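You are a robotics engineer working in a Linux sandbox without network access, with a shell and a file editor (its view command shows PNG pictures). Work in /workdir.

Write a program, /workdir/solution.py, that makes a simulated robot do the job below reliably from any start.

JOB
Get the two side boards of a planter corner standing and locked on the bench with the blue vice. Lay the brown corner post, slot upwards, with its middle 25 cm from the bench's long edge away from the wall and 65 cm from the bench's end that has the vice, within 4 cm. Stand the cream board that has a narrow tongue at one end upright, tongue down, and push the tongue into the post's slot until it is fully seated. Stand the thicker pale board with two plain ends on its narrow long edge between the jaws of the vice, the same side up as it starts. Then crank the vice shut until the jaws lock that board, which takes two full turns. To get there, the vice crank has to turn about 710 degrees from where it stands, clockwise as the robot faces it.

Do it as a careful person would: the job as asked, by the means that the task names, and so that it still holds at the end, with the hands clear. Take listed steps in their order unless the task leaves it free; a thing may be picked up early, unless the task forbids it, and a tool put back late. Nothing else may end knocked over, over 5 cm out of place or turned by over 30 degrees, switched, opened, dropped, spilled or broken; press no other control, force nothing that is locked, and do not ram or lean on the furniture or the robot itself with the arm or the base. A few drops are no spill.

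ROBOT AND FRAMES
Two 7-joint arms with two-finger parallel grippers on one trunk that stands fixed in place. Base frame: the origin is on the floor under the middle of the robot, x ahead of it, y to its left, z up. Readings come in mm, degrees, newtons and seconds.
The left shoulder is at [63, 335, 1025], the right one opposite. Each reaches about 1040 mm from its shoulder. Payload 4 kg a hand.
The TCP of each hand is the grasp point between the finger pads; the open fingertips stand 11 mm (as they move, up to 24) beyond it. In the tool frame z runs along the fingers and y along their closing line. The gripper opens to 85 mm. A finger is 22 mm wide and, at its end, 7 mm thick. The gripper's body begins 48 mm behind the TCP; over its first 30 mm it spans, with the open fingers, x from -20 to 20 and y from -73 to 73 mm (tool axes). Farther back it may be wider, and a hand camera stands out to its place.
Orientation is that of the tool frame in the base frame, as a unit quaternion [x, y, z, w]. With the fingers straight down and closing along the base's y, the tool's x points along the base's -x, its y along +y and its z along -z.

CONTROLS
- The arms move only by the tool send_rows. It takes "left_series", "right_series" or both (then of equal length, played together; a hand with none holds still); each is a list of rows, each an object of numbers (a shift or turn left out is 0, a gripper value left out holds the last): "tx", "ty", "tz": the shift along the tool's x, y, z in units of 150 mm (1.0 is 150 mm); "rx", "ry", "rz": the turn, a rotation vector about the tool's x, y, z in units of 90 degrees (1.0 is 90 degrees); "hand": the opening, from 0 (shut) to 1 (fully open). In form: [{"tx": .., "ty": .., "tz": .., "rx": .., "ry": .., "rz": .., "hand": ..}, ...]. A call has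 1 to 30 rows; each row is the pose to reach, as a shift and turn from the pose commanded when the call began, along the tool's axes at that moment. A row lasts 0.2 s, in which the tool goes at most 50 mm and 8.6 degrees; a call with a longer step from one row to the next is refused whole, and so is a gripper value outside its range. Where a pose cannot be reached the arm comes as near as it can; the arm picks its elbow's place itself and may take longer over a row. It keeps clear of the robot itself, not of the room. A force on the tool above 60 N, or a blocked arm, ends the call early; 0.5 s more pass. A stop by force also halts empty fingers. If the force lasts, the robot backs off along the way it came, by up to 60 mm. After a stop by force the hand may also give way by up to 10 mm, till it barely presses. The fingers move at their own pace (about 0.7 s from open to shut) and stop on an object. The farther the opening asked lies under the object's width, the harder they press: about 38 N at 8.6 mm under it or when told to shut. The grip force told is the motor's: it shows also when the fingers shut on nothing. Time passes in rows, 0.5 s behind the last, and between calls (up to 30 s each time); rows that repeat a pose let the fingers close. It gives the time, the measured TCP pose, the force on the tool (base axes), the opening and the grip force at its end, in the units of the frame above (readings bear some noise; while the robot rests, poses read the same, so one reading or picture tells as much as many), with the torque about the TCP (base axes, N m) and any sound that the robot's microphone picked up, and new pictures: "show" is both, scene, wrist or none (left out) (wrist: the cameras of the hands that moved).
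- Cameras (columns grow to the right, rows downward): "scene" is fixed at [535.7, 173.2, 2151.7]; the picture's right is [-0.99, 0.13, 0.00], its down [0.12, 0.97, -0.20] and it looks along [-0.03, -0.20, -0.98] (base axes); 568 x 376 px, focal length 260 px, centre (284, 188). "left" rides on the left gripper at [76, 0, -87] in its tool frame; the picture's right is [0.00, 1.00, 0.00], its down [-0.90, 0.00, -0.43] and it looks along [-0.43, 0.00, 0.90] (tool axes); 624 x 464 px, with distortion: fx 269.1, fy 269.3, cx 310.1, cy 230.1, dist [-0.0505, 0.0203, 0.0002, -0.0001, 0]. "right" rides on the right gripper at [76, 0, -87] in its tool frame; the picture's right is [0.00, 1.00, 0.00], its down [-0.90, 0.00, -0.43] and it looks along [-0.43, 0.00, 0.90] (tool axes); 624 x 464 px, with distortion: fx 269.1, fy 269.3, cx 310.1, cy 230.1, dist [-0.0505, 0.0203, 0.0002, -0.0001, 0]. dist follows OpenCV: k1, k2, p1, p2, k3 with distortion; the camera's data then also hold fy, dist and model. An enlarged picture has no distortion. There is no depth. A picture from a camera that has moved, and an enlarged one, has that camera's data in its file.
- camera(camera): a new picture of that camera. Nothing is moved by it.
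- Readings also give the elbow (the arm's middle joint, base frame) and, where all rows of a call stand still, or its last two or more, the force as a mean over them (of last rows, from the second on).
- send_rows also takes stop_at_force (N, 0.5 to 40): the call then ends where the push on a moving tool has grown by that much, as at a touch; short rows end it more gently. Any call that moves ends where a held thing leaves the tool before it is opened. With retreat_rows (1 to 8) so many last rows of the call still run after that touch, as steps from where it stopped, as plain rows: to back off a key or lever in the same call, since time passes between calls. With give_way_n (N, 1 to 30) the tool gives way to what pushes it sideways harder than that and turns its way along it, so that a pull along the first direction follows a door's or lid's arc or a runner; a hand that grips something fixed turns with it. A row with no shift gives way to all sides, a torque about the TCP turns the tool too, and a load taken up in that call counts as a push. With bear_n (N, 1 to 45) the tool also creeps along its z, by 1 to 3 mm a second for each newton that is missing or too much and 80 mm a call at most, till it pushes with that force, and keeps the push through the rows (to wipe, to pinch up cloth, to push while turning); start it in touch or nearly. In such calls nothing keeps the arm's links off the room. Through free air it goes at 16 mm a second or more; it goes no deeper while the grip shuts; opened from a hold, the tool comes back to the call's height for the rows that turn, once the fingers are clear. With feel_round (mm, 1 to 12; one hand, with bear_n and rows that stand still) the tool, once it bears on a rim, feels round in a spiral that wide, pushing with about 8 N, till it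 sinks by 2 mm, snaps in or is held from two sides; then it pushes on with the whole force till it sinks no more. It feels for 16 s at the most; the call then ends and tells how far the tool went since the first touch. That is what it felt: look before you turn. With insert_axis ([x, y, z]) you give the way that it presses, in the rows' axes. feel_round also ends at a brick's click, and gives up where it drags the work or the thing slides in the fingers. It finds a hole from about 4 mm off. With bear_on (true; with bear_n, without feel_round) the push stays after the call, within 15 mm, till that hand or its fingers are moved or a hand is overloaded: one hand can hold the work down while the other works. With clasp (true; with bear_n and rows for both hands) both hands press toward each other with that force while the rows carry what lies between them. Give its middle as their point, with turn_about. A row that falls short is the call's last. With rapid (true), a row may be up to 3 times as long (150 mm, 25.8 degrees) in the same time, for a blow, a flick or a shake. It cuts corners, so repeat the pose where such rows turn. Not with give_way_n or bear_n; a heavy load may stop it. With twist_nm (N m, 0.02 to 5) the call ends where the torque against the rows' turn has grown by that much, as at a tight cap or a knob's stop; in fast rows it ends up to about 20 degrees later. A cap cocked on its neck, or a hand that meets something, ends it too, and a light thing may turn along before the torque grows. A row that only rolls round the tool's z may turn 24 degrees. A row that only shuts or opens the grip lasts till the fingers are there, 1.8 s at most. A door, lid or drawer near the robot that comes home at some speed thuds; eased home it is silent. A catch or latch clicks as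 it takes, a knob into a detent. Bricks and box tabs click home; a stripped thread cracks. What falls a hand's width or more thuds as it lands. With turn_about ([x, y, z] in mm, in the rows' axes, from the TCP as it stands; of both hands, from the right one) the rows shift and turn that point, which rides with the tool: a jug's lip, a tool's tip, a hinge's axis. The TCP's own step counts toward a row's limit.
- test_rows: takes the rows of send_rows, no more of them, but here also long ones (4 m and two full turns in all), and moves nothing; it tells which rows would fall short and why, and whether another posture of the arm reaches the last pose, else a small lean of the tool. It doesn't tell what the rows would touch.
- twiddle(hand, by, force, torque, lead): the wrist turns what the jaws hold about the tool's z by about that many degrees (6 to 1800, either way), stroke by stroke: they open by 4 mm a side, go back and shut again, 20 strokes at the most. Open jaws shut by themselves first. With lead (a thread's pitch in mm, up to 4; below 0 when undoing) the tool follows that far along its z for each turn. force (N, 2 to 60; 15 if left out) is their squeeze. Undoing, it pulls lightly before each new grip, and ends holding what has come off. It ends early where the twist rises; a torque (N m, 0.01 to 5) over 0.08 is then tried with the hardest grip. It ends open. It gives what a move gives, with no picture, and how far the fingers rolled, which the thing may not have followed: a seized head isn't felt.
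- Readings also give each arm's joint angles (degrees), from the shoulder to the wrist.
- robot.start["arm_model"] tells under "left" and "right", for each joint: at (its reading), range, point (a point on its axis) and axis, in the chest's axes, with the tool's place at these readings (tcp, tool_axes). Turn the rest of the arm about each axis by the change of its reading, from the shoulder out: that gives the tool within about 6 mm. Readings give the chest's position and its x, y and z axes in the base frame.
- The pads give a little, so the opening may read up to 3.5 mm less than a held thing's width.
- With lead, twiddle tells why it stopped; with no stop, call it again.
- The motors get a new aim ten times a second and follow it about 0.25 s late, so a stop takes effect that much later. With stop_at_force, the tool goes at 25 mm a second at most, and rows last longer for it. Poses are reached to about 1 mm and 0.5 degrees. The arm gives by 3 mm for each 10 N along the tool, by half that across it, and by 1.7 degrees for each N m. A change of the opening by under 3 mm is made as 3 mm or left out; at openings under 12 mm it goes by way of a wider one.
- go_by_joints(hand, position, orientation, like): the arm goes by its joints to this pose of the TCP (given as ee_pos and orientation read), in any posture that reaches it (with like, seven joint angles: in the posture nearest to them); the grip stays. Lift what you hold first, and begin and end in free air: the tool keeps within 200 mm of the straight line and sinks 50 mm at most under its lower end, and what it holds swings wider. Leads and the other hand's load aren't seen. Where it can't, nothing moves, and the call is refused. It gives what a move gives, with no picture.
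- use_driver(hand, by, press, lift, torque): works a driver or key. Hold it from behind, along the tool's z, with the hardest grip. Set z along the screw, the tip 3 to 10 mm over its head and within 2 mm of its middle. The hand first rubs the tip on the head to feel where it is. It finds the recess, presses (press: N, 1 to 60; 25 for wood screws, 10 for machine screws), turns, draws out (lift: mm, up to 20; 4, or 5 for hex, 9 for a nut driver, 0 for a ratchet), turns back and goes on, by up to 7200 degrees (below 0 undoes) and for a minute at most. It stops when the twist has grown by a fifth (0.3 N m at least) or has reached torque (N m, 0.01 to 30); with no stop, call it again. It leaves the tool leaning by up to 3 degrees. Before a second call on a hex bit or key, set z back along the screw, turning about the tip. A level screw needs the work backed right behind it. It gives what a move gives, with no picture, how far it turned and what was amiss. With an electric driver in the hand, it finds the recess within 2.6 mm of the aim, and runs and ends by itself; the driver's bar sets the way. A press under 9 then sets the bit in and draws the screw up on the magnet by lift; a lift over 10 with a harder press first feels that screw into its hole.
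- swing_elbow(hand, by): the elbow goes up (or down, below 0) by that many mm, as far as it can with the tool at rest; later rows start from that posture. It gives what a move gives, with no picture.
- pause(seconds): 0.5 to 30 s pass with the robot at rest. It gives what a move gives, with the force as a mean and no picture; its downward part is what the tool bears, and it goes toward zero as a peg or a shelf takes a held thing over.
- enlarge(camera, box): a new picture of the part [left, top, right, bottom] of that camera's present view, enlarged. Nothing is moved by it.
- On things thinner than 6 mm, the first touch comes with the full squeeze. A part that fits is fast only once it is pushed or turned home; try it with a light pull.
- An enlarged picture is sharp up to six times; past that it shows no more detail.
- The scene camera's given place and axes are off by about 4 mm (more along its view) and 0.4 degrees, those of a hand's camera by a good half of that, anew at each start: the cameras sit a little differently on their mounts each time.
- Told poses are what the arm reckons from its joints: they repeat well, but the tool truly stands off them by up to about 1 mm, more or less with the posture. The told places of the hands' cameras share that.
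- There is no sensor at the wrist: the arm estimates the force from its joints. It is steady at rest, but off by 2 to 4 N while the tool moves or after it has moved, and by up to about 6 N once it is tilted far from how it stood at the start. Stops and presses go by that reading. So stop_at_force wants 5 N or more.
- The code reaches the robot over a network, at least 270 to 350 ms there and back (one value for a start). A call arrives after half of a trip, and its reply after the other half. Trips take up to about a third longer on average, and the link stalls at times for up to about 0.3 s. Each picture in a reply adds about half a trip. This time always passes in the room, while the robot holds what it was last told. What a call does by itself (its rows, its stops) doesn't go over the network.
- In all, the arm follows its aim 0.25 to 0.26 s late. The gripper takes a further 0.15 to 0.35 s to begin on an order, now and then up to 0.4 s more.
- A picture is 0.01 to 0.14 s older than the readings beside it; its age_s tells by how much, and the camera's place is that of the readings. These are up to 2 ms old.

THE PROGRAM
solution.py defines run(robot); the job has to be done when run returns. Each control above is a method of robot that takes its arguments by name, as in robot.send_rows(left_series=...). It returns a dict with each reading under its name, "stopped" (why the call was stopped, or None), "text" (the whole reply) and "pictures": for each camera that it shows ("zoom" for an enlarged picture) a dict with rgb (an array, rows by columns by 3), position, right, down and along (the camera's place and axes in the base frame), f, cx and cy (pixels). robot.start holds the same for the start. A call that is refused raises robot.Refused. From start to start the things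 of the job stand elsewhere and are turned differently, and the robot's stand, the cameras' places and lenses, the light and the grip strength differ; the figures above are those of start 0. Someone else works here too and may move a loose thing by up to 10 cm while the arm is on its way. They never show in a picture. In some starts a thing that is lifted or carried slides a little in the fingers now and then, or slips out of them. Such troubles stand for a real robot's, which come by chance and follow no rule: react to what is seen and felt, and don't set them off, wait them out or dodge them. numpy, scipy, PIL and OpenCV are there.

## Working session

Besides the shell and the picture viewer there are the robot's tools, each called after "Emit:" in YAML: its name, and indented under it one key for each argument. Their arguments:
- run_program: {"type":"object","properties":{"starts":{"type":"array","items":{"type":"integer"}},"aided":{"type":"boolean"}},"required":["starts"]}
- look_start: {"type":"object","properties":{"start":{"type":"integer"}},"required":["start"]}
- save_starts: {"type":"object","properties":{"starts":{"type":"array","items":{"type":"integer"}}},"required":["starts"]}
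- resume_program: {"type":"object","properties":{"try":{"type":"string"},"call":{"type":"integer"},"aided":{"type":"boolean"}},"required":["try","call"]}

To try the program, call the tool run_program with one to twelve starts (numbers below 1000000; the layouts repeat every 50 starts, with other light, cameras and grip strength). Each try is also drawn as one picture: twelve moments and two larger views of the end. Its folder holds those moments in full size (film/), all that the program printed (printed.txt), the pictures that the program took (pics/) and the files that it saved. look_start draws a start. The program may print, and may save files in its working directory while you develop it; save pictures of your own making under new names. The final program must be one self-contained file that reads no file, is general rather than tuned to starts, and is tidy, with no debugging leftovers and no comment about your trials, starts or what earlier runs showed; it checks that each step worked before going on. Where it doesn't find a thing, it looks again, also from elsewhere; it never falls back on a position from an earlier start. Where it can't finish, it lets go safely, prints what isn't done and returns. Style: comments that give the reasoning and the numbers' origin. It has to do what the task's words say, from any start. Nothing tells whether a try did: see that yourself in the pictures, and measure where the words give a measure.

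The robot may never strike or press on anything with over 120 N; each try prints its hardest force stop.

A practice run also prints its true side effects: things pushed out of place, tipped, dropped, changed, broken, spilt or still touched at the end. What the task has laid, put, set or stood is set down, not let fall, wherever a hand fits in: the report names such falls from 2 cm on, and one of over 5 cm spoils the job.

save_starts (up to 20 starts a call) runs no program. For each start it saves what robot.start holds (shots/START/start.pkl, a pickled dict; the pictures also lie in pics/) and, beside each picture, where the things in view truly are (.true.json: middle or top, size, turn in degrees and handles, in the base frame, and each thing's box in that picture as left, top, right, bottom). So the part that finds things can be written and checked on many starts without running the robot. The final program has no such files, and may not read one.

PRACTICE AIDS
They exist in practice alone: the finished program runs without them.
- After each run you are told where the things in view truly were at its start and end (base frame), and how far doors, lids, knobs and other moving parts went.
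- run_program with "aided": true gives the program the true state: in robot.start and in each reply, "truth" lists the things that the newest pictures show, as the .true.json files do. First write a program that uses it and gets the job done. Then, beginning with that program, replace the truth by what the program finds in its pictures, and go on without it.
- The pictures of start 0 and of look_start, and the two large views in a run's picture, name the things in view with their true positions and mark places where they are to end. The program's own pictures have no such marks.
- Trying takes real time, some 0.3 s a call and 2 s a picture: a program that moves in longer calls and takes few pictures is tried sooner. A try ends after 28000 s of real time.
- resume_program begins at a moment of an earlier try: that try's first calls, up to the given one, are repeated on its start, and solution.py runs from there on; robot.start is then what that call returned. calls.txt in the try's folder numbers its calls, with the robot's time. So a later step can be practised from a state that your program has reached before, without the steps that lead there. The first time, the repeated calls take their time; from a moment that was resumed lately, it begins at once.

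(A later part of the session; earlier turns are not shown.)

```bash
cd /workdir; ls; ls src dev; wc -l src/*.py; cat dev/build.sh dev/mk.sh dev/r2.py
```

```text
dev
pics
runs
shots
solution.py
src
start0
view
dev:
build.sh
c1.py
camchk.py
e1.py
e2.py
e3.py
e4.py
e5.py
e6.py
e7.py
e8.py
e9.py
ed.py
f1.py
f2.py
f3.py
k1.py
lay.py
lg.sh
m1.py
m2.py
m3.py
mk.sh
ortho.py
ov.py
par.sh
r1.py
r2.py
sheet.py
show.py
slides.py
sol.py
t1.py
t10.py
t11.py
t12.py
t13.py
t14.py
t15.py
t15b.py
t16.py
t17.py
t18.py
t19.py
t2.py
t20.py
t21.py
t22.py
t23.py
t3.py
t4.py
t5.py
t6.py
t7.py
t8.py
t9.py
t_vice.py
viz.py
xlib.py

src:
p0_head.py
p1_geom.py
p2_things.py
p3_vision.py
p4_world.py
p5_arm.py
p6_plan.py
p7_survey.py
p8_job.py
   14 src/p0_head.py
  167 src/p1_geom.py
   84 src/p2_things.py
  383 src/p3_vision.py
  117 src/p4_world.py
  253 src/p5_arm.py
  500 src/p6_plan.py
  167 src/p7_survey.py
  272 src/p8_job.py
 1957 total
#!/bin/sh
cd /workdir/src; cat p*.py > ../dev/sol.py
#!/bin/sh
# development build: program + hooks
cd /workdir; sh dev/build.sh; cat dev/sol.py dev/r2.py > solution.py; python3 -m py_compile solution.py; rm -rf __pycache__


# ======================= development hooks (not part of the final program)
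import pickle, time, sys
np.set_printoptions(suppress=True, precision=1, linewidth=200)
_TN = {POST: 'mortised post', TONGUED: 'tenoned rail', PLAIN: 'door rail'}
_KEY = {BENCH: 'bench', VICE: 'vice', CRANK_SWEEP: 'sweep', POST: 'post', PLAIN: 'plain', TONGUED: 'tongued', SLOT: 'slot', FINGERTIPS: 'tips', PALM: 'palm'}
_log = open('log.txt', 'w'); _S = dict(truth={}, n=0, t=0, calls=0); _fits = []
def L(*a): print('%5.0f c%d' % (_S['t'], _S['calls']), *a, file=_log, flush=True)
def _say(t):
    if t is None: return '-'
    if isinstance(t, Cranking): return 'crank %s %.1f %s' % (t.arm.side, t.cost, t.tool[:3, 2].round(2).tolist())
    g = t.grip.entry; tilt = np.degrees(np.arctan2(g[0, 2], -g[2, 2])); lean = np.degrees(np.arcsin(g[2, 1]))
    return '%s%s%s%.1f t%d x%d%s%s h%d' % (NAMES[t.part][:2], {BENCH: 'b', POST: 'S', VICE: 'V'}[t.base], t.arm.side[0].upper(), t.cost, round(tilt), g[0, 3], ' l%d' % round(lean) if abs(lean) > 1 else '', ' drag' if t.grip.drags else '', max(p[2, 3] for p in t.carry) - t.carry[0][2, 3]) + (' END' if abs(t.goal[2, 0]) > .5 and t.base is BENCH else '')
def _held(rep, h):
    if rep[h + '_gripper_force'] < 10 and not rep['stopped']: return ''
    T = shift(*rep[h + '_ee_pos']); T[:3, :3] = Rotation.from_quat(rep[h + '_orientation']).as_matrix()
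    ts = [t for t in rep.get('truth', []) if t['name'] in _TN.values()]
    if not ts: return ''
    t = min(ts, key=lambda t: np.linalg.norm(t['centre'] - place_of(T)))
    return 'HELD %s %s z%d t%s' % (t['name'][:3], apply(invert(T), t['centre']).round().astype(int), t['centre'][2], t.get('tilt'))
class _Spy:
    def __init__(s, r): s.r = r; s.start = r.start; s.Refused = r.Refused; s.note(r.start)
    def note(s, rep):
        for t in rep.get('truth', []): _S['truth'][t['name']] = t
        _S['t'] = rep.get('time_s', _S['t'])
    def __getattr__(s, name):
        def call(**k):
            try: rep = getattr(s.r, name)(**k)
            except s.Refused as e: L('REFUSED', name, e); raise
            _S['calls'] += 1; s.note(rep)
            if name == 'camera': _S['pic'] = rep['pictures'][k['camera']]; _S['n'] += 1
            if name == 'send_rows':
                h = 'left' if 'left_series' in k else 'right'; rows = k[h + '_series']
                L(' ', h[0], len(rows), {a: b for a, b in k.items() if 'series' not in a and a != 'insert_axis'} or '', rows[0] if 'hand' in rows[0] else '', np.array(rep[h + '_ee_pos']), 'F', np.array(rep[h + '_ft_force']), 'w', rep[h + '_gripper_width'], rep[h + '_gripper_force'], _held(rep, h), rep['stopped'] or '', *[(a, b) for a, b in rep.items() if 'sound' in a or 'hear' in a or 'felt' in a])
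            if name == 'go_by_joints': L('  joints', k['hand'][0], np.array(rep[k['hand'] + '_ee_pos']), rep['stopped'] or '') if rep['stopped'] else 0
            if name == 'test_rows' and any('short' in a for a in rep): L('test', rep['text'][:300])
            return rep
        return call
_view_init = View.__init__
def _init(s, picture, correction=np.eye(4), blinds=()):
    _view_init(s, picture, correction, blinds); s.n = _S['n']; s.args = (picture, correction, [p for _, p in blinds][:1], _S.get('opening'))
View.__init__ = _init
_look = Arm.look
def _l(s):
    _S['opening'] = s.opening; v = _look(s); _S['tool'] = s.pose
    return v
Arm.look = _l
_fit_edges = fit_edges
def _err(shape, pose):
    t = _S['truth'].get(_TN.get(POST if shape is SLOT else shape))
    if not t: return ''
    return 'err %s yaw %.1f tilt %s/%.1f' % (place_of(pose) - t['centre'], wrap(heading(pose[:, 1]) - 90 - t['yaw'], 180), t.get('tilt'), np.degrees(np.arccos(min(1, abs(pose[2, 2])))))
_views = {}
def fit_edges(view, shape, pose, spans, others=(), pivot=None):
    f = _fit_edges(view, shape, pose, spans, others, pivot); who = sys._getframe(1).f_code.co_name
    if shape is not FINGERTIPS:
        _views[view.n] = (view.args, view.pose)
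        _fits.append(dict(n=view.n, who=who, shape=_KEY[shape], pose=pose, spans=spans, others=[(_KEY[s], p) for s, p in others], pivot=pivot, out=f.pose, support=f.support, ends=f.ends, truth=dict(_S['truth'])))
    if who not in ('find_part', 'look', '<listcomp>'):
        L('fit', view.n, who, _KEY[shape], 'sup %.2f ends %.2f' % (f.support, f.ends), 'by', place_of(invert(pose) @ f.pose), turn_of(invert(pose) @ f.pose), _err(shape, f.pose))
    return f
_spot = Workplace.spot
def _sp(s, part, view, near=None):
    f = _spot(s, part, view, near); _views[view.n] = (view.args, view.pose)
    g = [e for e in _fits if f is not None and e['out'] is f]
    _fits.append(dict(n=view.n, who='spot', shape=_KEY[part], pose=near, others=[(_KEY[a], p) for a, p in s.world.around(part)], bench=s.world[BENCH], out=f, truth=dict(_S['truth'])))
    L('spot', view.n, _KEY[part], *(['sup %.2f ends %.2f' % (g[0]['support'], g[0]['ends']), _err(part, f)] if f is not None else ['NONE']))
    return f
Workplace.spot = _sp
_worlds = []
def _wrap(name):
    inner = globals()[name]
    def f(world, *a):
        t = time.time(); p = inner(world, *a); L('PLAN', _say(p), '%.0fs' % (time.time() - t)); _S.setdefault('plans', []).append(_say(p))
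        _worlds.append(dict(poses={_KEY[k]: v for k, v in world.poses.items() if k in _KEY}, solid=np.packbits(world.clutter.solid), shape=world.clutter.solid.shape))
        return p
    globals()[name] = f
_wrap('plan_next'); _wrap('plan_cranking')
_print = print
def print(*a, **k):
    _print(*a, **k)
    if not k: L('##', *a)
_run = run
def run(robot):
    t = time.time()
    try: _run(_Spy(robot))
    finally:
        _print(' | '.join(_S.get('plans', [])), 'sim %.0f s, %d calls, %d pics' % (_S['t'], _S['calls'], _S['n']))
        pickle.dump(dict(views=_views, fits=_fits, worlds=_worlds, start={k: v for k, v in robot.start.items() if k != 'pictures'}), open('dump.pkl', 'wb'))
```

```bash
cd /workdir; cat src/p0*.py src/p1*.py src/p2*.py
```

```text
"""Set up the planter corner: lay the post, seat the tongued board, clamp the plain board.

All poses are 4x4 matrices in the robot's base frame; lengths are mm and angles degrees.
"""
import functools
import heapq
import itertools
from dataclasses import dataclass, replace

import cv2
import numpy as np
from scipy import fft, ndimage
from scipy.spatial.transform import Rotation


# ---------------------------------------------------------------------------- geometry

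BEVEL = 2.0     # of the boards' edges


def shift(x=0.0, y=0.0, z=0.0):
    pose = np.eye(4)
    pose[:3, 3] = x, y, z
    return pose


def turn(x=0.0, y=0.0, z=0.0):
    """The turn by the rotation vector (x, y, z)."""
    pose = np.eye(4)
    pose[:3, :3] = cv2.Rodrigues(np.radians([float(x), float(y), float(z)]))[0]
    return pose


def invert(pose):
    inverse = np.eye(4)
    inverse[:3, :3] = pose[:3, :3].T
    inverse[:3, 3] = -pose[:3, :3].T @ pose[:3, 3]
    return inverse


def apply(pose, points):
    return np.asarray(points, float) @ pose[:3, :3].T + pose[:3, 3]


def apply_each(poses, points):
    """The points under each of a stack of poses."""
    return points @ poses[:, :3, :3].transpose(0, 2, 1) + poses[:, None, :3, 3]


def stack(rotations, places):
    poses = np.tile(np.eye(4), (len(places), 1, 1))
    poses[:, :3, :3], poses[:, :3, 3] = rotations.as_matrix(), places
    return poses


def place_of(pose):
    return pose[:3, 3]


def turn_of(pose):
    return Rotation.from_matrix(pose[:3, :3]).as_rotvec(degrees=True)


def heading(vector):
    return np.degrees(np.arctan2(vector[1], vector[0]))


def wrap(angle, period=360.0):
    return (angle + period / 2) % period - period / 2


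def shortfall(value, enough):
    return np.maximum(0, 1 - value / enough)


def apart(a, b):
    """Distance and angle between two poses."""
    cosine = (np.sum(a[:3, :3] * b[:3, :3]) - 1) / 2
    return np.linalg.norm(a[:3, 3] - b[:3, 3]), np.degrees(np.arccos(np.clip(cosine, -1, 1)))


def line(a, b, step=30.0, angle=7.0):
    """Evenly spaced poses after a, up to b, at most step and angle apart.

    The turn is split into one about the vertical and the rest, so a level y axis (the line
    along which the fingers close) stays level all the way.
    """
    yaw = wrap(heading(b[:, 1]) - heading(a[:, 1]))
    rest = turn_of(invert(turn(z=yaw) @ a) @ b)
    turned = np.linalg.norm(a[:3, :3] @ rest + (0, 0, yaw))
    count = max(1, int(np.ceil(max(apart(a, b)[0] / step, turned / angle))))
    poses = []
    for share in np.arange(1, count + 1) / count:
        poses.append(turn(z=yaw * share) @ a @ turn(*rest * share))
        poses[-1][:3, 3] = place_of(a) + share * (place_of(b) - place_of(a))
    return poses


def through(poses, step=30.0, angle=7.0):
    return [pose for a, b in zip(poses, poses[1:]) for pose in line(a, b, step, angle)]


def box_edges(box):
    """The twelve edges of a box (x0, x1, y0, y1, z0, z1)."""
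    corners = list(itertools.product(box[0:2], box[2:4], box[4:6]))
    return [(corners[i], corners[i | bit]) for i in range(8) for bit in (1, 2, 4) if not i & bit]


def bevel_edges(box, bevel):
    """Both rims of the bevel on each edge of a box, and the normals of the facets that meet there."""
    middle = np.reshape(box, (3, 2)).mean(1)
    for edge in np.array(box_edges(box), float):
        first, second = [normal for normal in np.diag(np.sign(edge.mean(0) - middle)) if normal.any()]
        yield (*edge - bevel * second, first, first + second)
        yield (*edge - bevel * first, second, first + second)


class Shape:
    """A rigid thing: boxes that fill it, and marks along the edges by which a camera knows it."""

    def __init__(self, boxes, edges=None, spacing=6.0):
        boxes = np.array(boxes, float)
        self.low, self.high = boxes[:, 0::2], boxes[:, 1::2]
        self.size = self.high.max(0) - self.low.min(0)
        marks = []
        for a, b, *facets in edges or [edge for box in boxes for edge in box_edges(box)]:
            length = np.linalg.norm(np.subtract(b, a))
            direction = np.subtract(b, a) / length
            # Corners are rounded and blurred, so the marks keep 3 mm away from them.
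            marks += [(a + step * direction, direction, *(facets or np.zeros((2, 3))))
                      for step in np.linspace(3, length - 3, int(np.ceil(length / spacing)) + 1)]
        self.marks, self.mark_directions, *self.facets = np.transpose(marks, (1, 0, 2))

    def mark_weights(self, eye, which=slice(None)):
        """How clearly each mark should show from an eye in the thing's frame; 0 if it is hidden."""
        marks = self.marks[which]
        first, second = ((normals[which] * (eye - marks)).sum(-1) > 0 for normals in self.facets)
        # A bevel's rim is plain to see on the outline, and faint between two facets in view.
        bevelled = self.facets[0].any()
        weights = np.where(first & second, 0.3, first | second) if bevelled else 1.0
        return weights * ~self.cuts(eye, marks, -BEVEL if bevelled else -0.4)

    def skin(self):
        """Points all over the surface, less than half the thinnest board apart."""
        skin = []
        for low, high in zip(self.low, self.high):
            points = np.array(list(itertools.product(
                *(np.linspace(a, b, int((b - a) // 14) + 2) for a, b in zip(low, high)))))
            skin.append(points[((points == low) | (points == high)).any(1)])
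        return np.vstack(skin)

    def distance(self, pose, points):
        """Each point's distance from the thing; below zero inside it."""
        local = apply(invert(pose), points).T
        distance = np.full(len(points), np.inf)
        for low, high in zip(self.low, self.high):
            beyond = np.maximum(low[:, None] - local, local - high[:, None])
            outside = np.sqrt((np.maximum(beyond, 0) ** 2).sum(0))
            distance = np.minimum(distance, outside + np.minimum(beyond.max(0), 0))
        return distance

    def cuts(self, starts, ends, grow):
        """Whether the thing, grown all round, cuts each of these lines in its own frame."""
        starts, rays = starts[..., None, :], (ends - starts)[..., None, :] + 1e-9
        a, b = (self.low - grow - starts) / rays, (self.high + grow - starts) / rays
        enter, leave = np.minimum(a, b).max(-1), np.maximum(a, b).min(-1)
        return ((enter < leave) & (enter > 0) & (enter < 1)).any(-1)

    def hides(self, pose, eye, points, grow):
        return self.cuts(apply(invert(pose), eye), apply(invert(pose), points), grow)

    def half_height(self, pose):
        """For a shape about its middle: how far it reaches down in a pose, or in each of a stack."""
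        return np.abs(pose[..., 2, :3]) @ self.size / 2


def rectangle(x0, x1, y0, y1, z):
    corners = [(x0, y0, z), (x1, y0, z), (x1, y1, z), (x0, y1, z)]
    return list(zip(corners, corners[1:] + corners[:1]))


# ---------------------------------------------------------------------------- the things
# Sizes were measured in close pictures from several sides. Where things stand is found anew
# in every run.

BENCH_Z = 850.0
BENCH_DEPTH = 750.0
BENCH_LENGTH = 2000.0
# The bench, about the corner of its top by the vice: x toward the wall, y along the front edge.
BENCH = Shape([(0, BENCH_DEPTH, 0, BENCH_LENGTH, -BENCH_Z, 0)],
              [((0, 0, 0), (0, 1300, 0)), ((0, 0, 0), (BENCH_DEPTH, 0, 0))])

# The parts, each about the middle of its bounding box, x along its length and z up as it
# first lies. The slot is in the post's top; the tongue is at the cream board's +x end.
POST_BOX = (-150, 150, -40, 40, -32.5, 32.5)
SLOT_RIM = rectangle(-20, 20, -10, 10, 32.5)
POST = Shape([POST_BOX], box_edges(POST_BOX) + 2 * SLOT_RIM)
SLOT = Shape([POST_BOX], [((-90, y, 32.5), (90, y, 32.5)) for y in (-40, 40)] + 4 * SLOT_RIM, spacing=3.0)
SHOULDER = 61.0
TONGUE_TIP = 99.0
BOARD_BOX = (-99, SHOULDER, -28, 28, -15, 15)
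TONGUE_BOX = (SHOULDER, TONGUE_TIP, -20, 20, -10, 10)
TONGUED = Shape([BOARD_BOX, TONGUE_BOX], [*bevel_edges(BOARD_BOX, BEVEL), *bevel_edges(TONGUE_BOX, BEVEL)], 4.0)
PLAIN_BOX = (-130, 130, -22.5, 22.5, -35, 35)
PLAIN = Shape([PLAIN_BOX], [*bevel_edges(PLAIN_BOX, BEVEL)])
# How their tops differ from the bench in light, red and yellow (see View).
COLOURS = {POST: (0.02, 0.075, 0.055), TONGUED: (0.28, -0.055, -0.09), PLAIN: (0.24, -0.045, -0.065)}
NAMES = {POST: "post", TONGUED: "tongued board", PLAIN: "plain board"}

# The open vice, about the point of the bench top under the middle of its gap, x along the
# screw and away from the crank.
VICE_BED = 50.0
VICE_TOP = 107.0
VICE_BASE = (-130, 102, -78, 78, 0, VICE_BED)
FIXED_LINER = (32.5, 42.5, -84, 84, VICE_BED, VICE_TOP)
MOVING_LINER = (-42.5, -32.5, -84, 84, VICE_BED, VICE_TOP)
JAWS = [(42.5, 103, -79, 79, VICE_BED, VICE_TOP - 3), (-66, -42.5, -79, 79, VICE_BED, VICE_TOP - 3)]
SCREW = [(-130, -106, -27, 27, VICE_BED, 100), (-169, -66, -14, 14, 61, 89)]
VICE = Shape([VICE_BASE, FIXED_LINER, MOVING_LINER, *JAWS, *SCREW],
             [edge for box in (VICE_BASE, FIXED_LINER, MOVING_LINER, *JAWS) for edge in box_edges(box)])

# The crank, in the vice's frame: its axis' height, its radius, and all that its arm sweeps.
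CRANK_Z = 75.0
CRANK_RADIUS = 85.0
CRANK_SWEEP = Shape([(-181, -131, -100, 100, CRANK_Z - 100, CRANK_Z + 100)])
HANDLE_WIDTH = 24.0


def handle_pose(vice, angle):
    """The middle of the handle, with the crank turned that far clockwise from the top."""
    return vice @ shift(-221, 0, CRANK_Z) @ turn(x=angle) @ shift(z=CRANK_RADIUS) @ turn(x=-angle)


def fingertip(opening):
    """How far the fingertips stand beyond the TCP.

    They ride on 57 mm links: 11 mm when open and 24 mm at most, as the gripper's data say.
    """
    return np.sqrt(57.0 ** 2 - (opening / 2 - 5.8) ** 2) - 32.6


@functools.lru_cache(maxsize=None)
def fingers(opening):
    """Both fingers in the tool frame: plate, its thicker back, and the links that carry it."""
    half, tip = opening / 2, fingertip(opening)
    finger = [(-11, 11, half, half + 7, tip - 38, tip),
              (-8, 8, half + 7, half + 13, tip - 38, tip - 7),
              (-18, 18, half, half + 32, -48, tip - 38)]
    return Shape(finger + [(x0, x1, -y1, -y0, z0, z1) for x0, x1, y0, y1, z0, z1 in finger])


# The rest of the hand, from the gripper's data and a picture taken by the other hand.
OPEN = 85
CAMERA_PLACE = (76, 0, -87)
PALM_BOXES = [(-20, 20, -74, 74, -92, -48), (-38, 38, -38, 38, -165, -92), (-56, -38, -18, 18, -120, -82)]
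PALM = Shape(PALM_BOXES)
HAND = Shape(PALM_BOXES + [(38, 102, -25, 25, -125, -82)])      # with its camera

# What a hand camera sees of the open fingers: the dark pad's rim and the grey plate behind it.
FINGER_EDGES = [((11, 44.5, -25), (11, 44.5, 11)), ((11, 49.5, -25), (11, 49.5, 11)),
                ((-11, 42.5, -25), (-11, 42.5, 11)), ((-11, 42.5, 11), (11, 42.5, 11)),
                ((11, 41, 9), (11, 51, 9)), ((11, 43, -25), (11, 51, -25))]
FINGERTIPS = Shape([(-11, 11, 42.5, 49.5, -25, 11), (-11, 11, -49.5, -42.5, -25, 11)],
                   [*FINGER_EDGES, *np.multiply(FINGER_EDGES, (1, -1, 1))], spacing=1.5)
```

```bash
cd /workdir; cat src/p3*.py
```

```text
# ---------------------------------------------------------------------------- vision

def contrast_along_rows(colours):
    """Change of colour per pixel. Woods differ less in hue than in light, so hue counts double."""
    return np.linalg.norm((colours[:, 2:] - colours[:, :-2]) * (0.5, 1.0, 1.0), axis=2)


def camera_pose(picture):
    pose = shift(*picture["position"])
    axes = np.array([picture["right"], picture["down"], picture["along"]], float).T
    pose[:3, :3] = Rotation.from_matrix(axes).as_matrix()
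    return pose


class View:
    """One picture with its camera.

    Colours are kept as logarithms, so that exposure and colour cast only add constants:
    light (brightness), red (red over green) and yellow (green over blue).
    """

    def __init__(self, picture, correction=np.eye(4), blinds=()):
        self.pose = camera_pose(picture) @ correction
        self.eye = place_of(self.pose)
        self.focal = np.array([picture["f"], picture.get("fy", picture["f"])])
        self.centre = np.array([picture["cx"], picture["cy"]]) - 0.5
        self.distortion = picture.get("dist", np.zeros(5))
        self.blinds = list(blinds)
        rgb = np.log(cv2.GaussianBlur(np.float32(picture["rgb"]), (0, 0), 0.7) + 8)
        self.colour = np.dstack([rgb.mean(2), rgb[..., 0] - rgb[..., 1], rgb[..., 1] - rgb[..., 2]])
        self.extent = np.array(self.colour.shape[1::-1])
        self.grain = np.median(contrast_along_rows(self.colour))

    def move(self, by):
        self.pose = shift(*by) @ self.pose
        self.eye = place_of(self.pose)

    def project(self, points):
        local = apply(invert(self.pose), points)
        x, y = np.moveaxis(local[..., :2] / np.maximum(local[..., 2:], 1e-3), -1, 0)
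        k1, k2, p1, p2, k3 = self.distortion
        r2 = np.minimum(x * x + y * y, 9.0)
        gain = 1 + r2 * (k1 + r2 * (k2 + r2 * k3))
        bent = np.stack([x * gain + 2 * p1 * x * y + p2 * (r2 + 2 * x * x),
                         y * gain + 2 * p2 * x * y + p1 * (r2 + 2 * y * y)], -1)
        return np.clip(self.centre + self.focal * bent, -1e4, 1e4)

    def sees(self, points, others=()):
        """Whether each point is in the picture, and not behind the hand or the other things."""
        pixels = self.project(points)
        seen = ((pixels > 2) & (pixels < self.extent - 3)).all(1)
        for shape, pose in [*self.blinds, *others]:
            seen[seen] = ~shape.hides(pose, self.eye, points[seen], 2.0)
        return seen

    def sample(self, pixels):
        pixels = np.float32(pixels)
        return cv2.remap(self.colour, pixels[..., 0], pixels[..., 1], cv2.INTER_LINEAR,
                         borderMode=cv2.BORDER_REPLICATE)

    def from_above(self, grid, height, others=()):
        """The colours on a level plane over the grid's cells, and which cells are seen."""
        points = grid.points + (0, 0, height)
        seen = self.sees(points.reshape(-1, 3), others).reshape(points.shape[:2])
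        return self.sample(self.project(points)), seen


class Grid:
    """Square cells on a level plane: rows along the frame's x, columns along its y."""

    def __init__(self, frame, x0, x1, y0, y1, cell):
        self.frame = frame @ shift(x0, y0)
        self.cell = cell
        self.x, self.y = np.meshgrid(np.arange(x0, x1, cell), np.arange(y0, y1, cell), indexing="ij")
        self.points = apply(frame, np.dstack([self.x, self.y, 0 * self.x]))

    def indices(self, points):
        return apply(invert(self.frame), points)[:, :2].T / self.cell


def best_matches(grid, image, seen, pattern, radius, yaws, count):
    """Slide and turn a pattern over an image; return the best (score, pose), well apart.

    pattern(x, y) gives a list of (mask, weight); the score is the weighted sum of the image's
    means over the masks. Each mask has to be at least one third in sight.
    """
    half = int(radius // grid.cell)
    x, y = np.mgrid[half:-half - 1:-1, half:-half - 1:-1] * grid.cell
    rows, columns = seen.shape
    padded = [fft.next_fast_len(size + half) for size in seen.shape]
    # One convolution gives both sums: the image's in its real part, the sight's in the other.
    spectrum = fft.fft2(np.complex64((image + 1j) * seen), padded)
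    best, best_yaw = np.full(seen.shape, -9.0), np.zeros(seen.shape)
    for yaw in yaws:
        c, s = np.cos(np.radians(yaw)), np.sin(np.radians(yaw))
        score = np.zeros(seen.shape)
        for mask, weight in pattern(c * x + s * y, c * y - s * x):
            sums = fft.ifft2(spectrum * fft.fft2(np.float32(mask / mask.sum()), padded))
            sums = sums[half:half + rows, half:half + columns]
            score += np.where(sums.imag > 1 / 3, weight * sums.real / np.maximum(sums.imag, 0.1), -9.0)
        best_yaw[score > best] = yaw
        best = np.maximum(best, score)
    matches = []
    for _ in range(count):
        cell = np.unravel_index(best.argmax(), best.shape)
        matches.append((best[cell], grid.frame @ shift(*np.multiply(cell, grid.cell))
                        @ turn(z=best_yaw[cell])))
        best[np.hypot(grid.x - grid.x[cell], grid.y - grid.y[cell]) < 60] = -9.0
    return matches


def within(x, y, box, grow=0.0):
    return (x > box[0] - grow) & (x < box[1] + grow) & (y > box[2] - grow) & (y < box[3] + grow)


@dataclass
class Fit:
    pose: np.ndarray
    support: float      # share of the marks in sight that lie on an edge of the picture
    ends: float         # the same for the crosswise edges; NaN if none are in sight
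    in_sight: float     # share of the marks facing the camera that the picture shows


def edge_profiles(view, pixels, normals, reach):
    """Contrast per pixel across each mark, from -reach to +reach, averaged along the edge."""
    tangents = normals[:, ::-1] * (1, -1)
    across = pixels[:, None] + np.arange(-reach - 1, reach + 2)[:, None] * normals[:, None]
    colours = np.mean([view.sample(across + k * tangents[:, None]) for k in (-3, -1.5, 0, 1.5, 3)], 0)
    return contrast_along_rows(colours)


def trial_offsets(slopes, size):
    """Some 8000 offsets up to size that move the marks in even steps; and that step, in pixels.

    slopes holds how each freedom moves each mark. Freedoms often do nearly the same, as
    depth and tilt do, so the grid follows their principal directions.
    """
    directions = np.linalg.svd(slopes, full_matrices=False)[2]
    extents = size * np.abs(directions).sum(1)
    sweeps = extents * np.percentile(np.abs(slopes @ directions.T), 97, axis=0)
    step = 0.7
    while np.prod(2 * np.ceil(sweeps / step) + 1) > 8000:
        step *= 1.1
    halves = np.ceil(sweeps / step).astype(int)
    axes = [np.arange(-half, half + 1) * extent / max(half, 1) for half, extent in zip(halves, extents)]
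    trials = np.reshape(np.meshgrid(*axes), (len(axes), -1)).T @ directions
    return trials[np.abs(trials).max(1) <= 1.1 * size], step


def fit_edges(view, shape, pose, spans, others=(), pivot=None):
    """Move a shape until its edges lie on the picture's.

    spans tells how far it may be off along and about the axes of pivot (by default level axes
    through its middle); 0 holds that freedom fixed. Three ever finer searches over the first
    three freedoms find the right edges, and least squares then gets below a pixel.
    """
    spans = np.array(spans, float)
    free = np.flatnonzero(spans)
    pivot = shift(*place_of(pose)) if pivot is None else pivot
    offset = np.zeros(len(free))

    def moved(values):
        six = np.zeros(6)
        six[free] = values * spans[free]
        return pivot @ shift(*six[:3]) @ turn(*six[3:]) @ invert(pivot) @ pose

    for size in (1.0, 0.45, 0.2, 0, 0, 0):
        now = moved(offset)
        clarity = shape.mark_weights(apply(invert(now), view.eye))
        seen = (clarity > 0) & view.sees(apply(now, shape.marks), others)
        if seen.sum() < 12:
            return Fit(pose, 0.0, 0.0, 0.0)
        marks, directions, counts = shape.marks[seen], shape.mark_directions[seen], clarity[seen]
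        pixels = view.project(apply(now, marks))
        tangents = view.project(apply(now, marks + directions)) - pixels
        normals = tangents[:, ::-1] * (1, -1) / (np.linalg.norm(tangents, axis=1)[:, None] + 1e-9)
        slopes = np.array([((view.project(apply(moved(offset + 0.01 * unit), marks)) - pixels)
                            * normals).sum(1) / 0.01 for unit in np.eye(len(free))]).T
        reach = int(np.clip(size * np.abs(slopes[:, :3]).sum(1).max(), 0, 110)) + 6
        contrast = edge_profiles(view, pixels, normals, reach)
        # An edge is a crest of the contrast that stands well above the picture's grain. It counts
        # less beside a higher crest, as a bevel's inner rim does beside the outline.
        crests = (contrast ** 2 / (contrast ** 2 + (2.5 * view.grain) ** 2)
                  * (contrast >= ndimage.maximum_filter1d(contrast, 3, axis=1)))
        rank = np.sqrt(contrast / (ndimage.maximum_filter1d(contrast, 15, axis=1) + 1e-9))
        rows = np.arange(len(pixels))
        if size:
            trials, step = trial_offsets(slopes[:, :3], size)
            kernel = np.maximum(0, 1 - np.abs(np.arange(-12, 13)) / (step + 1.3))
            votes = ndimage.grey_dilation(crests * rank, structure=kernel[None] - 1, mode="constant").clip(0)
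            columns = np.rint(trials @ slopes[:, :3].T).astype(int) + reach
            scores = votes[rows, columns.clip(0, 2 * reach)] @ counts / counts.sum()
            # Where the edges leave a choice, the given pose is the likelier one.
            offset[:3] += trials[np.argmax(scores - 0.02 * np.linalg.norm(offset[:3] + trials, axis=1))]
            continue
        nearness = np.exp(-0.5 * (np.arange(-reach, reach + 1) / 1.5) ** 2)
        peak = (crests * nearness)[:, 1:-1].argmax(1) + 1
        before, at, after = (contrast[rows, peak + k] for k in (-1, 0, 1))
        errors = peak - reach + np.clip((after - before) / (2 * (2 * at - before - after) + 1e-9), -.5, .5)
        weights = counts * crests[rows, peak] / (1 + errors ** 2) ** 2
        # Neighbouring marks share their errors, hence the firm pull back to the given pose.
        normal = slopes.T @ (weights[:, None] * slopes) + 4 * np.eye(len(free))
        offset += np.linalg.solve(normal, slopes.T @ (weights * errors) - 4 * offset)
    hits, crosswise = crests[rows, peak] * (np.abs(errors) < 1.5), counts * (np.abs(directions[:, 0]) < 0.5)
    ends = hits @ crosswise / (crosswise.sum() + 1) if crosswise.sum() > 4 else np.nan
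    return Fit(moved(offset), hits @ counts / counts.sum(), ends, counts.sum() / clarity.sum())


def level(spread, angle):
    """The spans of a thing that lies on the bench."""
    return spread, spread, 0, 0, 0, angle


def best_of(found):
    """The most credible of some (match score, fit), or None if none is credible.

    On the right thing, score and support both lie near 0.85. A fit that is partly out of
    sight has had fewer chances to fail, so it counts less.
    """
    def credit(pair):
        score, fit = pair
        return (min(score, 1) + fit.support) / 2 * min(1, 0.6 + fit.in_sight / 2)

    best = max(found, key=credit, default=None)
    return best[1] if best and credit(best) > 0.5 and best[1].support > 0.55 and best[1].ends > 0.4 else None


def find_vice(view, grid, others=()):
    """Search the grid for the blue body with its two wooden stripes."""
    colour, seen = view.from_above(grid, VICE_TOP - 10, others)

    def pattern(x, y):
        liners = within(x, y, FIXED_LINER, 2) | within(x, y, MOVING_LINER, 2)
        body = within(x, y, VICE_BASE) & ~within(np.abs(x), y, FIXED_LINER, 8)
        around = within(x, y, VICE_BASE, 30) & ~within(x, y, VICE_BASE, 6)
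        return [(liners & (np.abs(y) < 50), 0.3), (around, 0.7), (body, -1.0)]

    # The body is 0.46 bluer than the bench. A side face in view draws the match sideways, by
    # up to half the vice's height.
    warmth = (colour[..., 1] + colour[..., 2]) / 0.46
    return best_of([(score, fit_edges(view, VICE, pose, (15, 55, 0, 0, 0, 5), others, pivot=pose))
                    for score, pose in best_matches(grid, warmth, seen, pattern, 220,
                                                    range(-90, 91, 5), 3) if score > 0.4])


def find_crank(views, vice):
    """The crank's angle from the top: where a warm stripe shows the wooden handle in all views."""
    angles = np.arange(-180, 180, 2.0)
    total = np.zeros(len(angles))
    for view in views:
        for k, angle in enumerate(angles):
            axis = apply(handle_pose(vice, angle), np.outer(np.linspace(-30, 30, 12), (1, 0, 0)))
            across = np.cross(vice[:3, 0], axis[0] - view.eye)
            offsets = np.outer((-22, -17, -7, 0, 7, 17, 22), across / np.linalg.norm(across))
            points = axis + offsets[:, None]
            if view.sees(points[3]).all():
                warmth = view.sample(view.project(points))[..., 1:].sum(2).mean(1)
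                total[k] += warmth[2:5].mean() - max(warmth[:2].mean(), warmth[5:].mean())
    # The handle is about 0.2 warmer than the floor or the robot behind it.
    return angles[total.argmax()] if total.max() > 0.1 else None


def bench_colour(view, bench, others=()):
    """The bare wood fills most of any view of the bench top, so it is the median there."""
    colour, seen = view.from_above(Grid(bench, 20, BENCH_DEPTH - 100, 20, 1400, 10.0), 0, others)
    return np.median(colour[seen], 0) if seen.any() else np.zeros(3)


def likeness(part, off):
    """How much each difference from the bench's colour looks like a part's top, from 0 to 1.

    Shade changes the light but hardly the hue, so the light counts a quarter. Overexposure
    changes how far a colour lies from the bench's, but little in which direction.
    """
    wanted, found = np.multiply(COLOURS[part], (0.25, 1, 1)), off * (0.25, 1, 1)
    along = found @ wanted / np.linalg.norm(wanted)
    cosine = along / (np.linalg.norm(found, axis=2) + 1e-6)
    return np.clip(along / np.linalg.norm(wanted) / 0.8, 0, 1) * np.clip((cosine - 0.6) * 4, 0, 1)


def find_part(view, part, bench, grid, others):
    """Search the grid for a part that lies as it should."""
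    length, width, height = part.size
    colour, seen = view.from_above(grid, height, others)
    alike = likeness(part, colour - bench_colour(view, bench, others))

    def pattern(x, y):
        x, y = np.abs(x) - length / 2, np.abs(y) - width / 2
        return [((x < 0) & (y < 0), 1.0), ((x < 0) & (y > 6) & (y < 30), -0.5),
                ((x > 6) & (x < 30) & (y < 0), -0.5)]

    fits = []
    for score, pose in best_matches(grid, alike, seen, pattern, length / 2 + 40, range(0, 180, 6), 3):
        for end in (0, 180) if part is TONGUED else (0,):
            guess = pose @ shift(z=height / 2) @ turn(z=end)
            if score > 0.3:
                fits.append((score, fit_edges(view, part, guess, (30, 25, 0, 0, 0, 7), others, guess)))
    return best_of(fits)


class Evidence:
    """A view, prepared for scoring thousands of poses of a part at once, each from 0 to 1."""

    def __init__(self, view, part, bench, others):
        self.view, self.part = view, part
        pixels = np.dstack(np.meshgrid(*map(np.arange, view.extent)))
        rays = np.dstack([(pixels - view.centre) / view.focal, np.ones(pixels.shape[:2])])
        self.seen = view.sees(apply(view.pose, 500 * rays.reshape(-1, 3))).reshape(pixels.shape[:2])
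        self.alike = likeness(part, view.colour - bench_colour(view, bench, others))
        # Edges are what fit_edges takes for one, here in hundredths of the picture's grain.
        colour = np.float32(view.colour * (0.5, 1, 1) * 100 / view.grain)
        dx, dy = (cv2.Sobel(colour, cv2.CV_32F, *order) / 4 for order in ((1, 0), (0, 1)))
        edges = cv2.Canny(np.int16(dx), np.int16(dy), 200, 350, L2gradient=True) > 0
        across = np.degrees(np.arctan2(2 * (dx * dy).sum(2), (dx * dx - dy * dy).sum(2))) / 2
        self.edge_distances = np.array([
            ndimage.distance_transform_edt(~edges | (np.abs(wrap(across + 90 - along, 180)) > 20))
            for along in range(0, 180, 15)])

    def cells(self, pixels):
        columns, rows = np.moveaxis(np.rint(pixels).astype(int).clip(0, self.view.extent - 1), -1, 0)
        return rows, columns

    def colour(self, middle_lines):
        """How well the colour fits just over the part's middle line. What is not seen counts 0.4."""
        cells = self.cells(self.view.project(middle_lines + (0, 0, self.part.size.min() / 2)))
        return np.where(self.seen[cells], self.alike[cells], 0.4).mean(1)

    def outline(self, poses, reach):
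        """How near some 90 marks are to edges that run their way, within reach pixels."""
        part, view = self.part, self.view
        which = slice(None, None, len(part.marks) // 90 | 1)
        weights = part.mark_weights((view.eye - poses[:, None, :3, 3]) @ poses[:, :3, :3], which)
        pixels = view.project(apply_each(poses, part.marks[which]))
        runs = view.project(apply_each(poses, part.marks[which] + part.mark_directions[which])) - pixels
        ways, cells = np.rint(heading(np.moveaxis(runs, -1, 0)) / 15).astype(int) % 12, self.cells(pixels)
        hits = np.where(self.seen[cells], shortfall(self.edge_distances[(ways, *cells)], reach), 0.3)
        return (hits * weights).sum(1) / weights.sum(1)


class PoseSearch:
    """Finds a part in any pose: leaning on something, lying on top of it, rolled over or on end."""

    def __init__(self, views, part, bench, others):
        self.evidence = [Evidence(view, part, bench, others) for view in views]
        self.part, self.others = part, others
        self.random = np.random.default_rng(0)

    def score(self, poses, reach):
        """With no reach, by colour alone. A pose inside another thing or the bench loses half."""
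        lines = apply_each(poses, np.outer(np.linspace(-0.4, 0.4, 7), (self.part.size[0], 0, 0)))
        points = lines.reshape(-1, 3)
        room = np.min([points[:, 2] - BENCH_Z, *(shape.distance(pose, points) for shape, pose in self.others)], 0)
        scores = [0.3 * each.colour(lines) + (0.7 * each.outline(poses, reach) if reach else 0)
                  for each in self.evidence]
        return np.mean(scores, 0) - shortfall(room.clip(0), 8).reshape(len(poses), -1).mean(1) / 2

    def guesses(self, near, count=150000):
        """The likeliest of many poses round a point. Most rest on the bench with a face nearly up."""
        random = self.random
        pitch = random.uniform(-90, 90, count) * random.choice((0, 0.5, 1), count)
        roll = 90 * random.integers(4, size=count) + random.uniform(-45, 45, count) * random.choice((0, 0, 1), count)
        poses = stack(Rotation.from_euler("ZYX", np.c_[random.uniform(0, 360, count), pitch, roll], degrees=True),
                      near + random.normal(0, 90, (count, 3)))
        poses[:, 2, 3] = BENCH_Z + self.part.half_height(poses) + random.uniform(-40, VICE_TOP + 10, count).clip(0)
        for reach, keep in ((0, 6000), (12, 200)):
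            poses = poses[np.argsort(-self.score(poses, reach))[:keep]]
        return poses

    def refine(self, poses, reaches):
        """Let each pose climb by ever smaller random steps, halving the field; the best, and its score."""
        for reach in reaches:
            brood = int(np.clip(2400 / len(poses), 16, 100))
            for _ in range(4):
                sizes = reach * self.random.uniform(0.1, 1.2, (len(poses) * brood, 1))
                sizes[::brood] = 0
                turns, shifts = self.random.normal(size=(2, len(sizes), 3)) * sizes
                # A turn about the part's length moves its edges far less than the other turns do.
                trials = poses.repeat(brood, 0) @ stack(Rotation.from_rotvec(turns * (2, 0.6, 0.6), True), shifts)
                scores = self.score(trials, reach).reshape(-1, brood)
                poses = trials[scores.argmax(1) + brood * np.arange(len(poses))]
            poses = poses[np.argsort(-scores.max(1))[:(len(poses) + 1) // 2]]
        return poses[0], scores.max()
```

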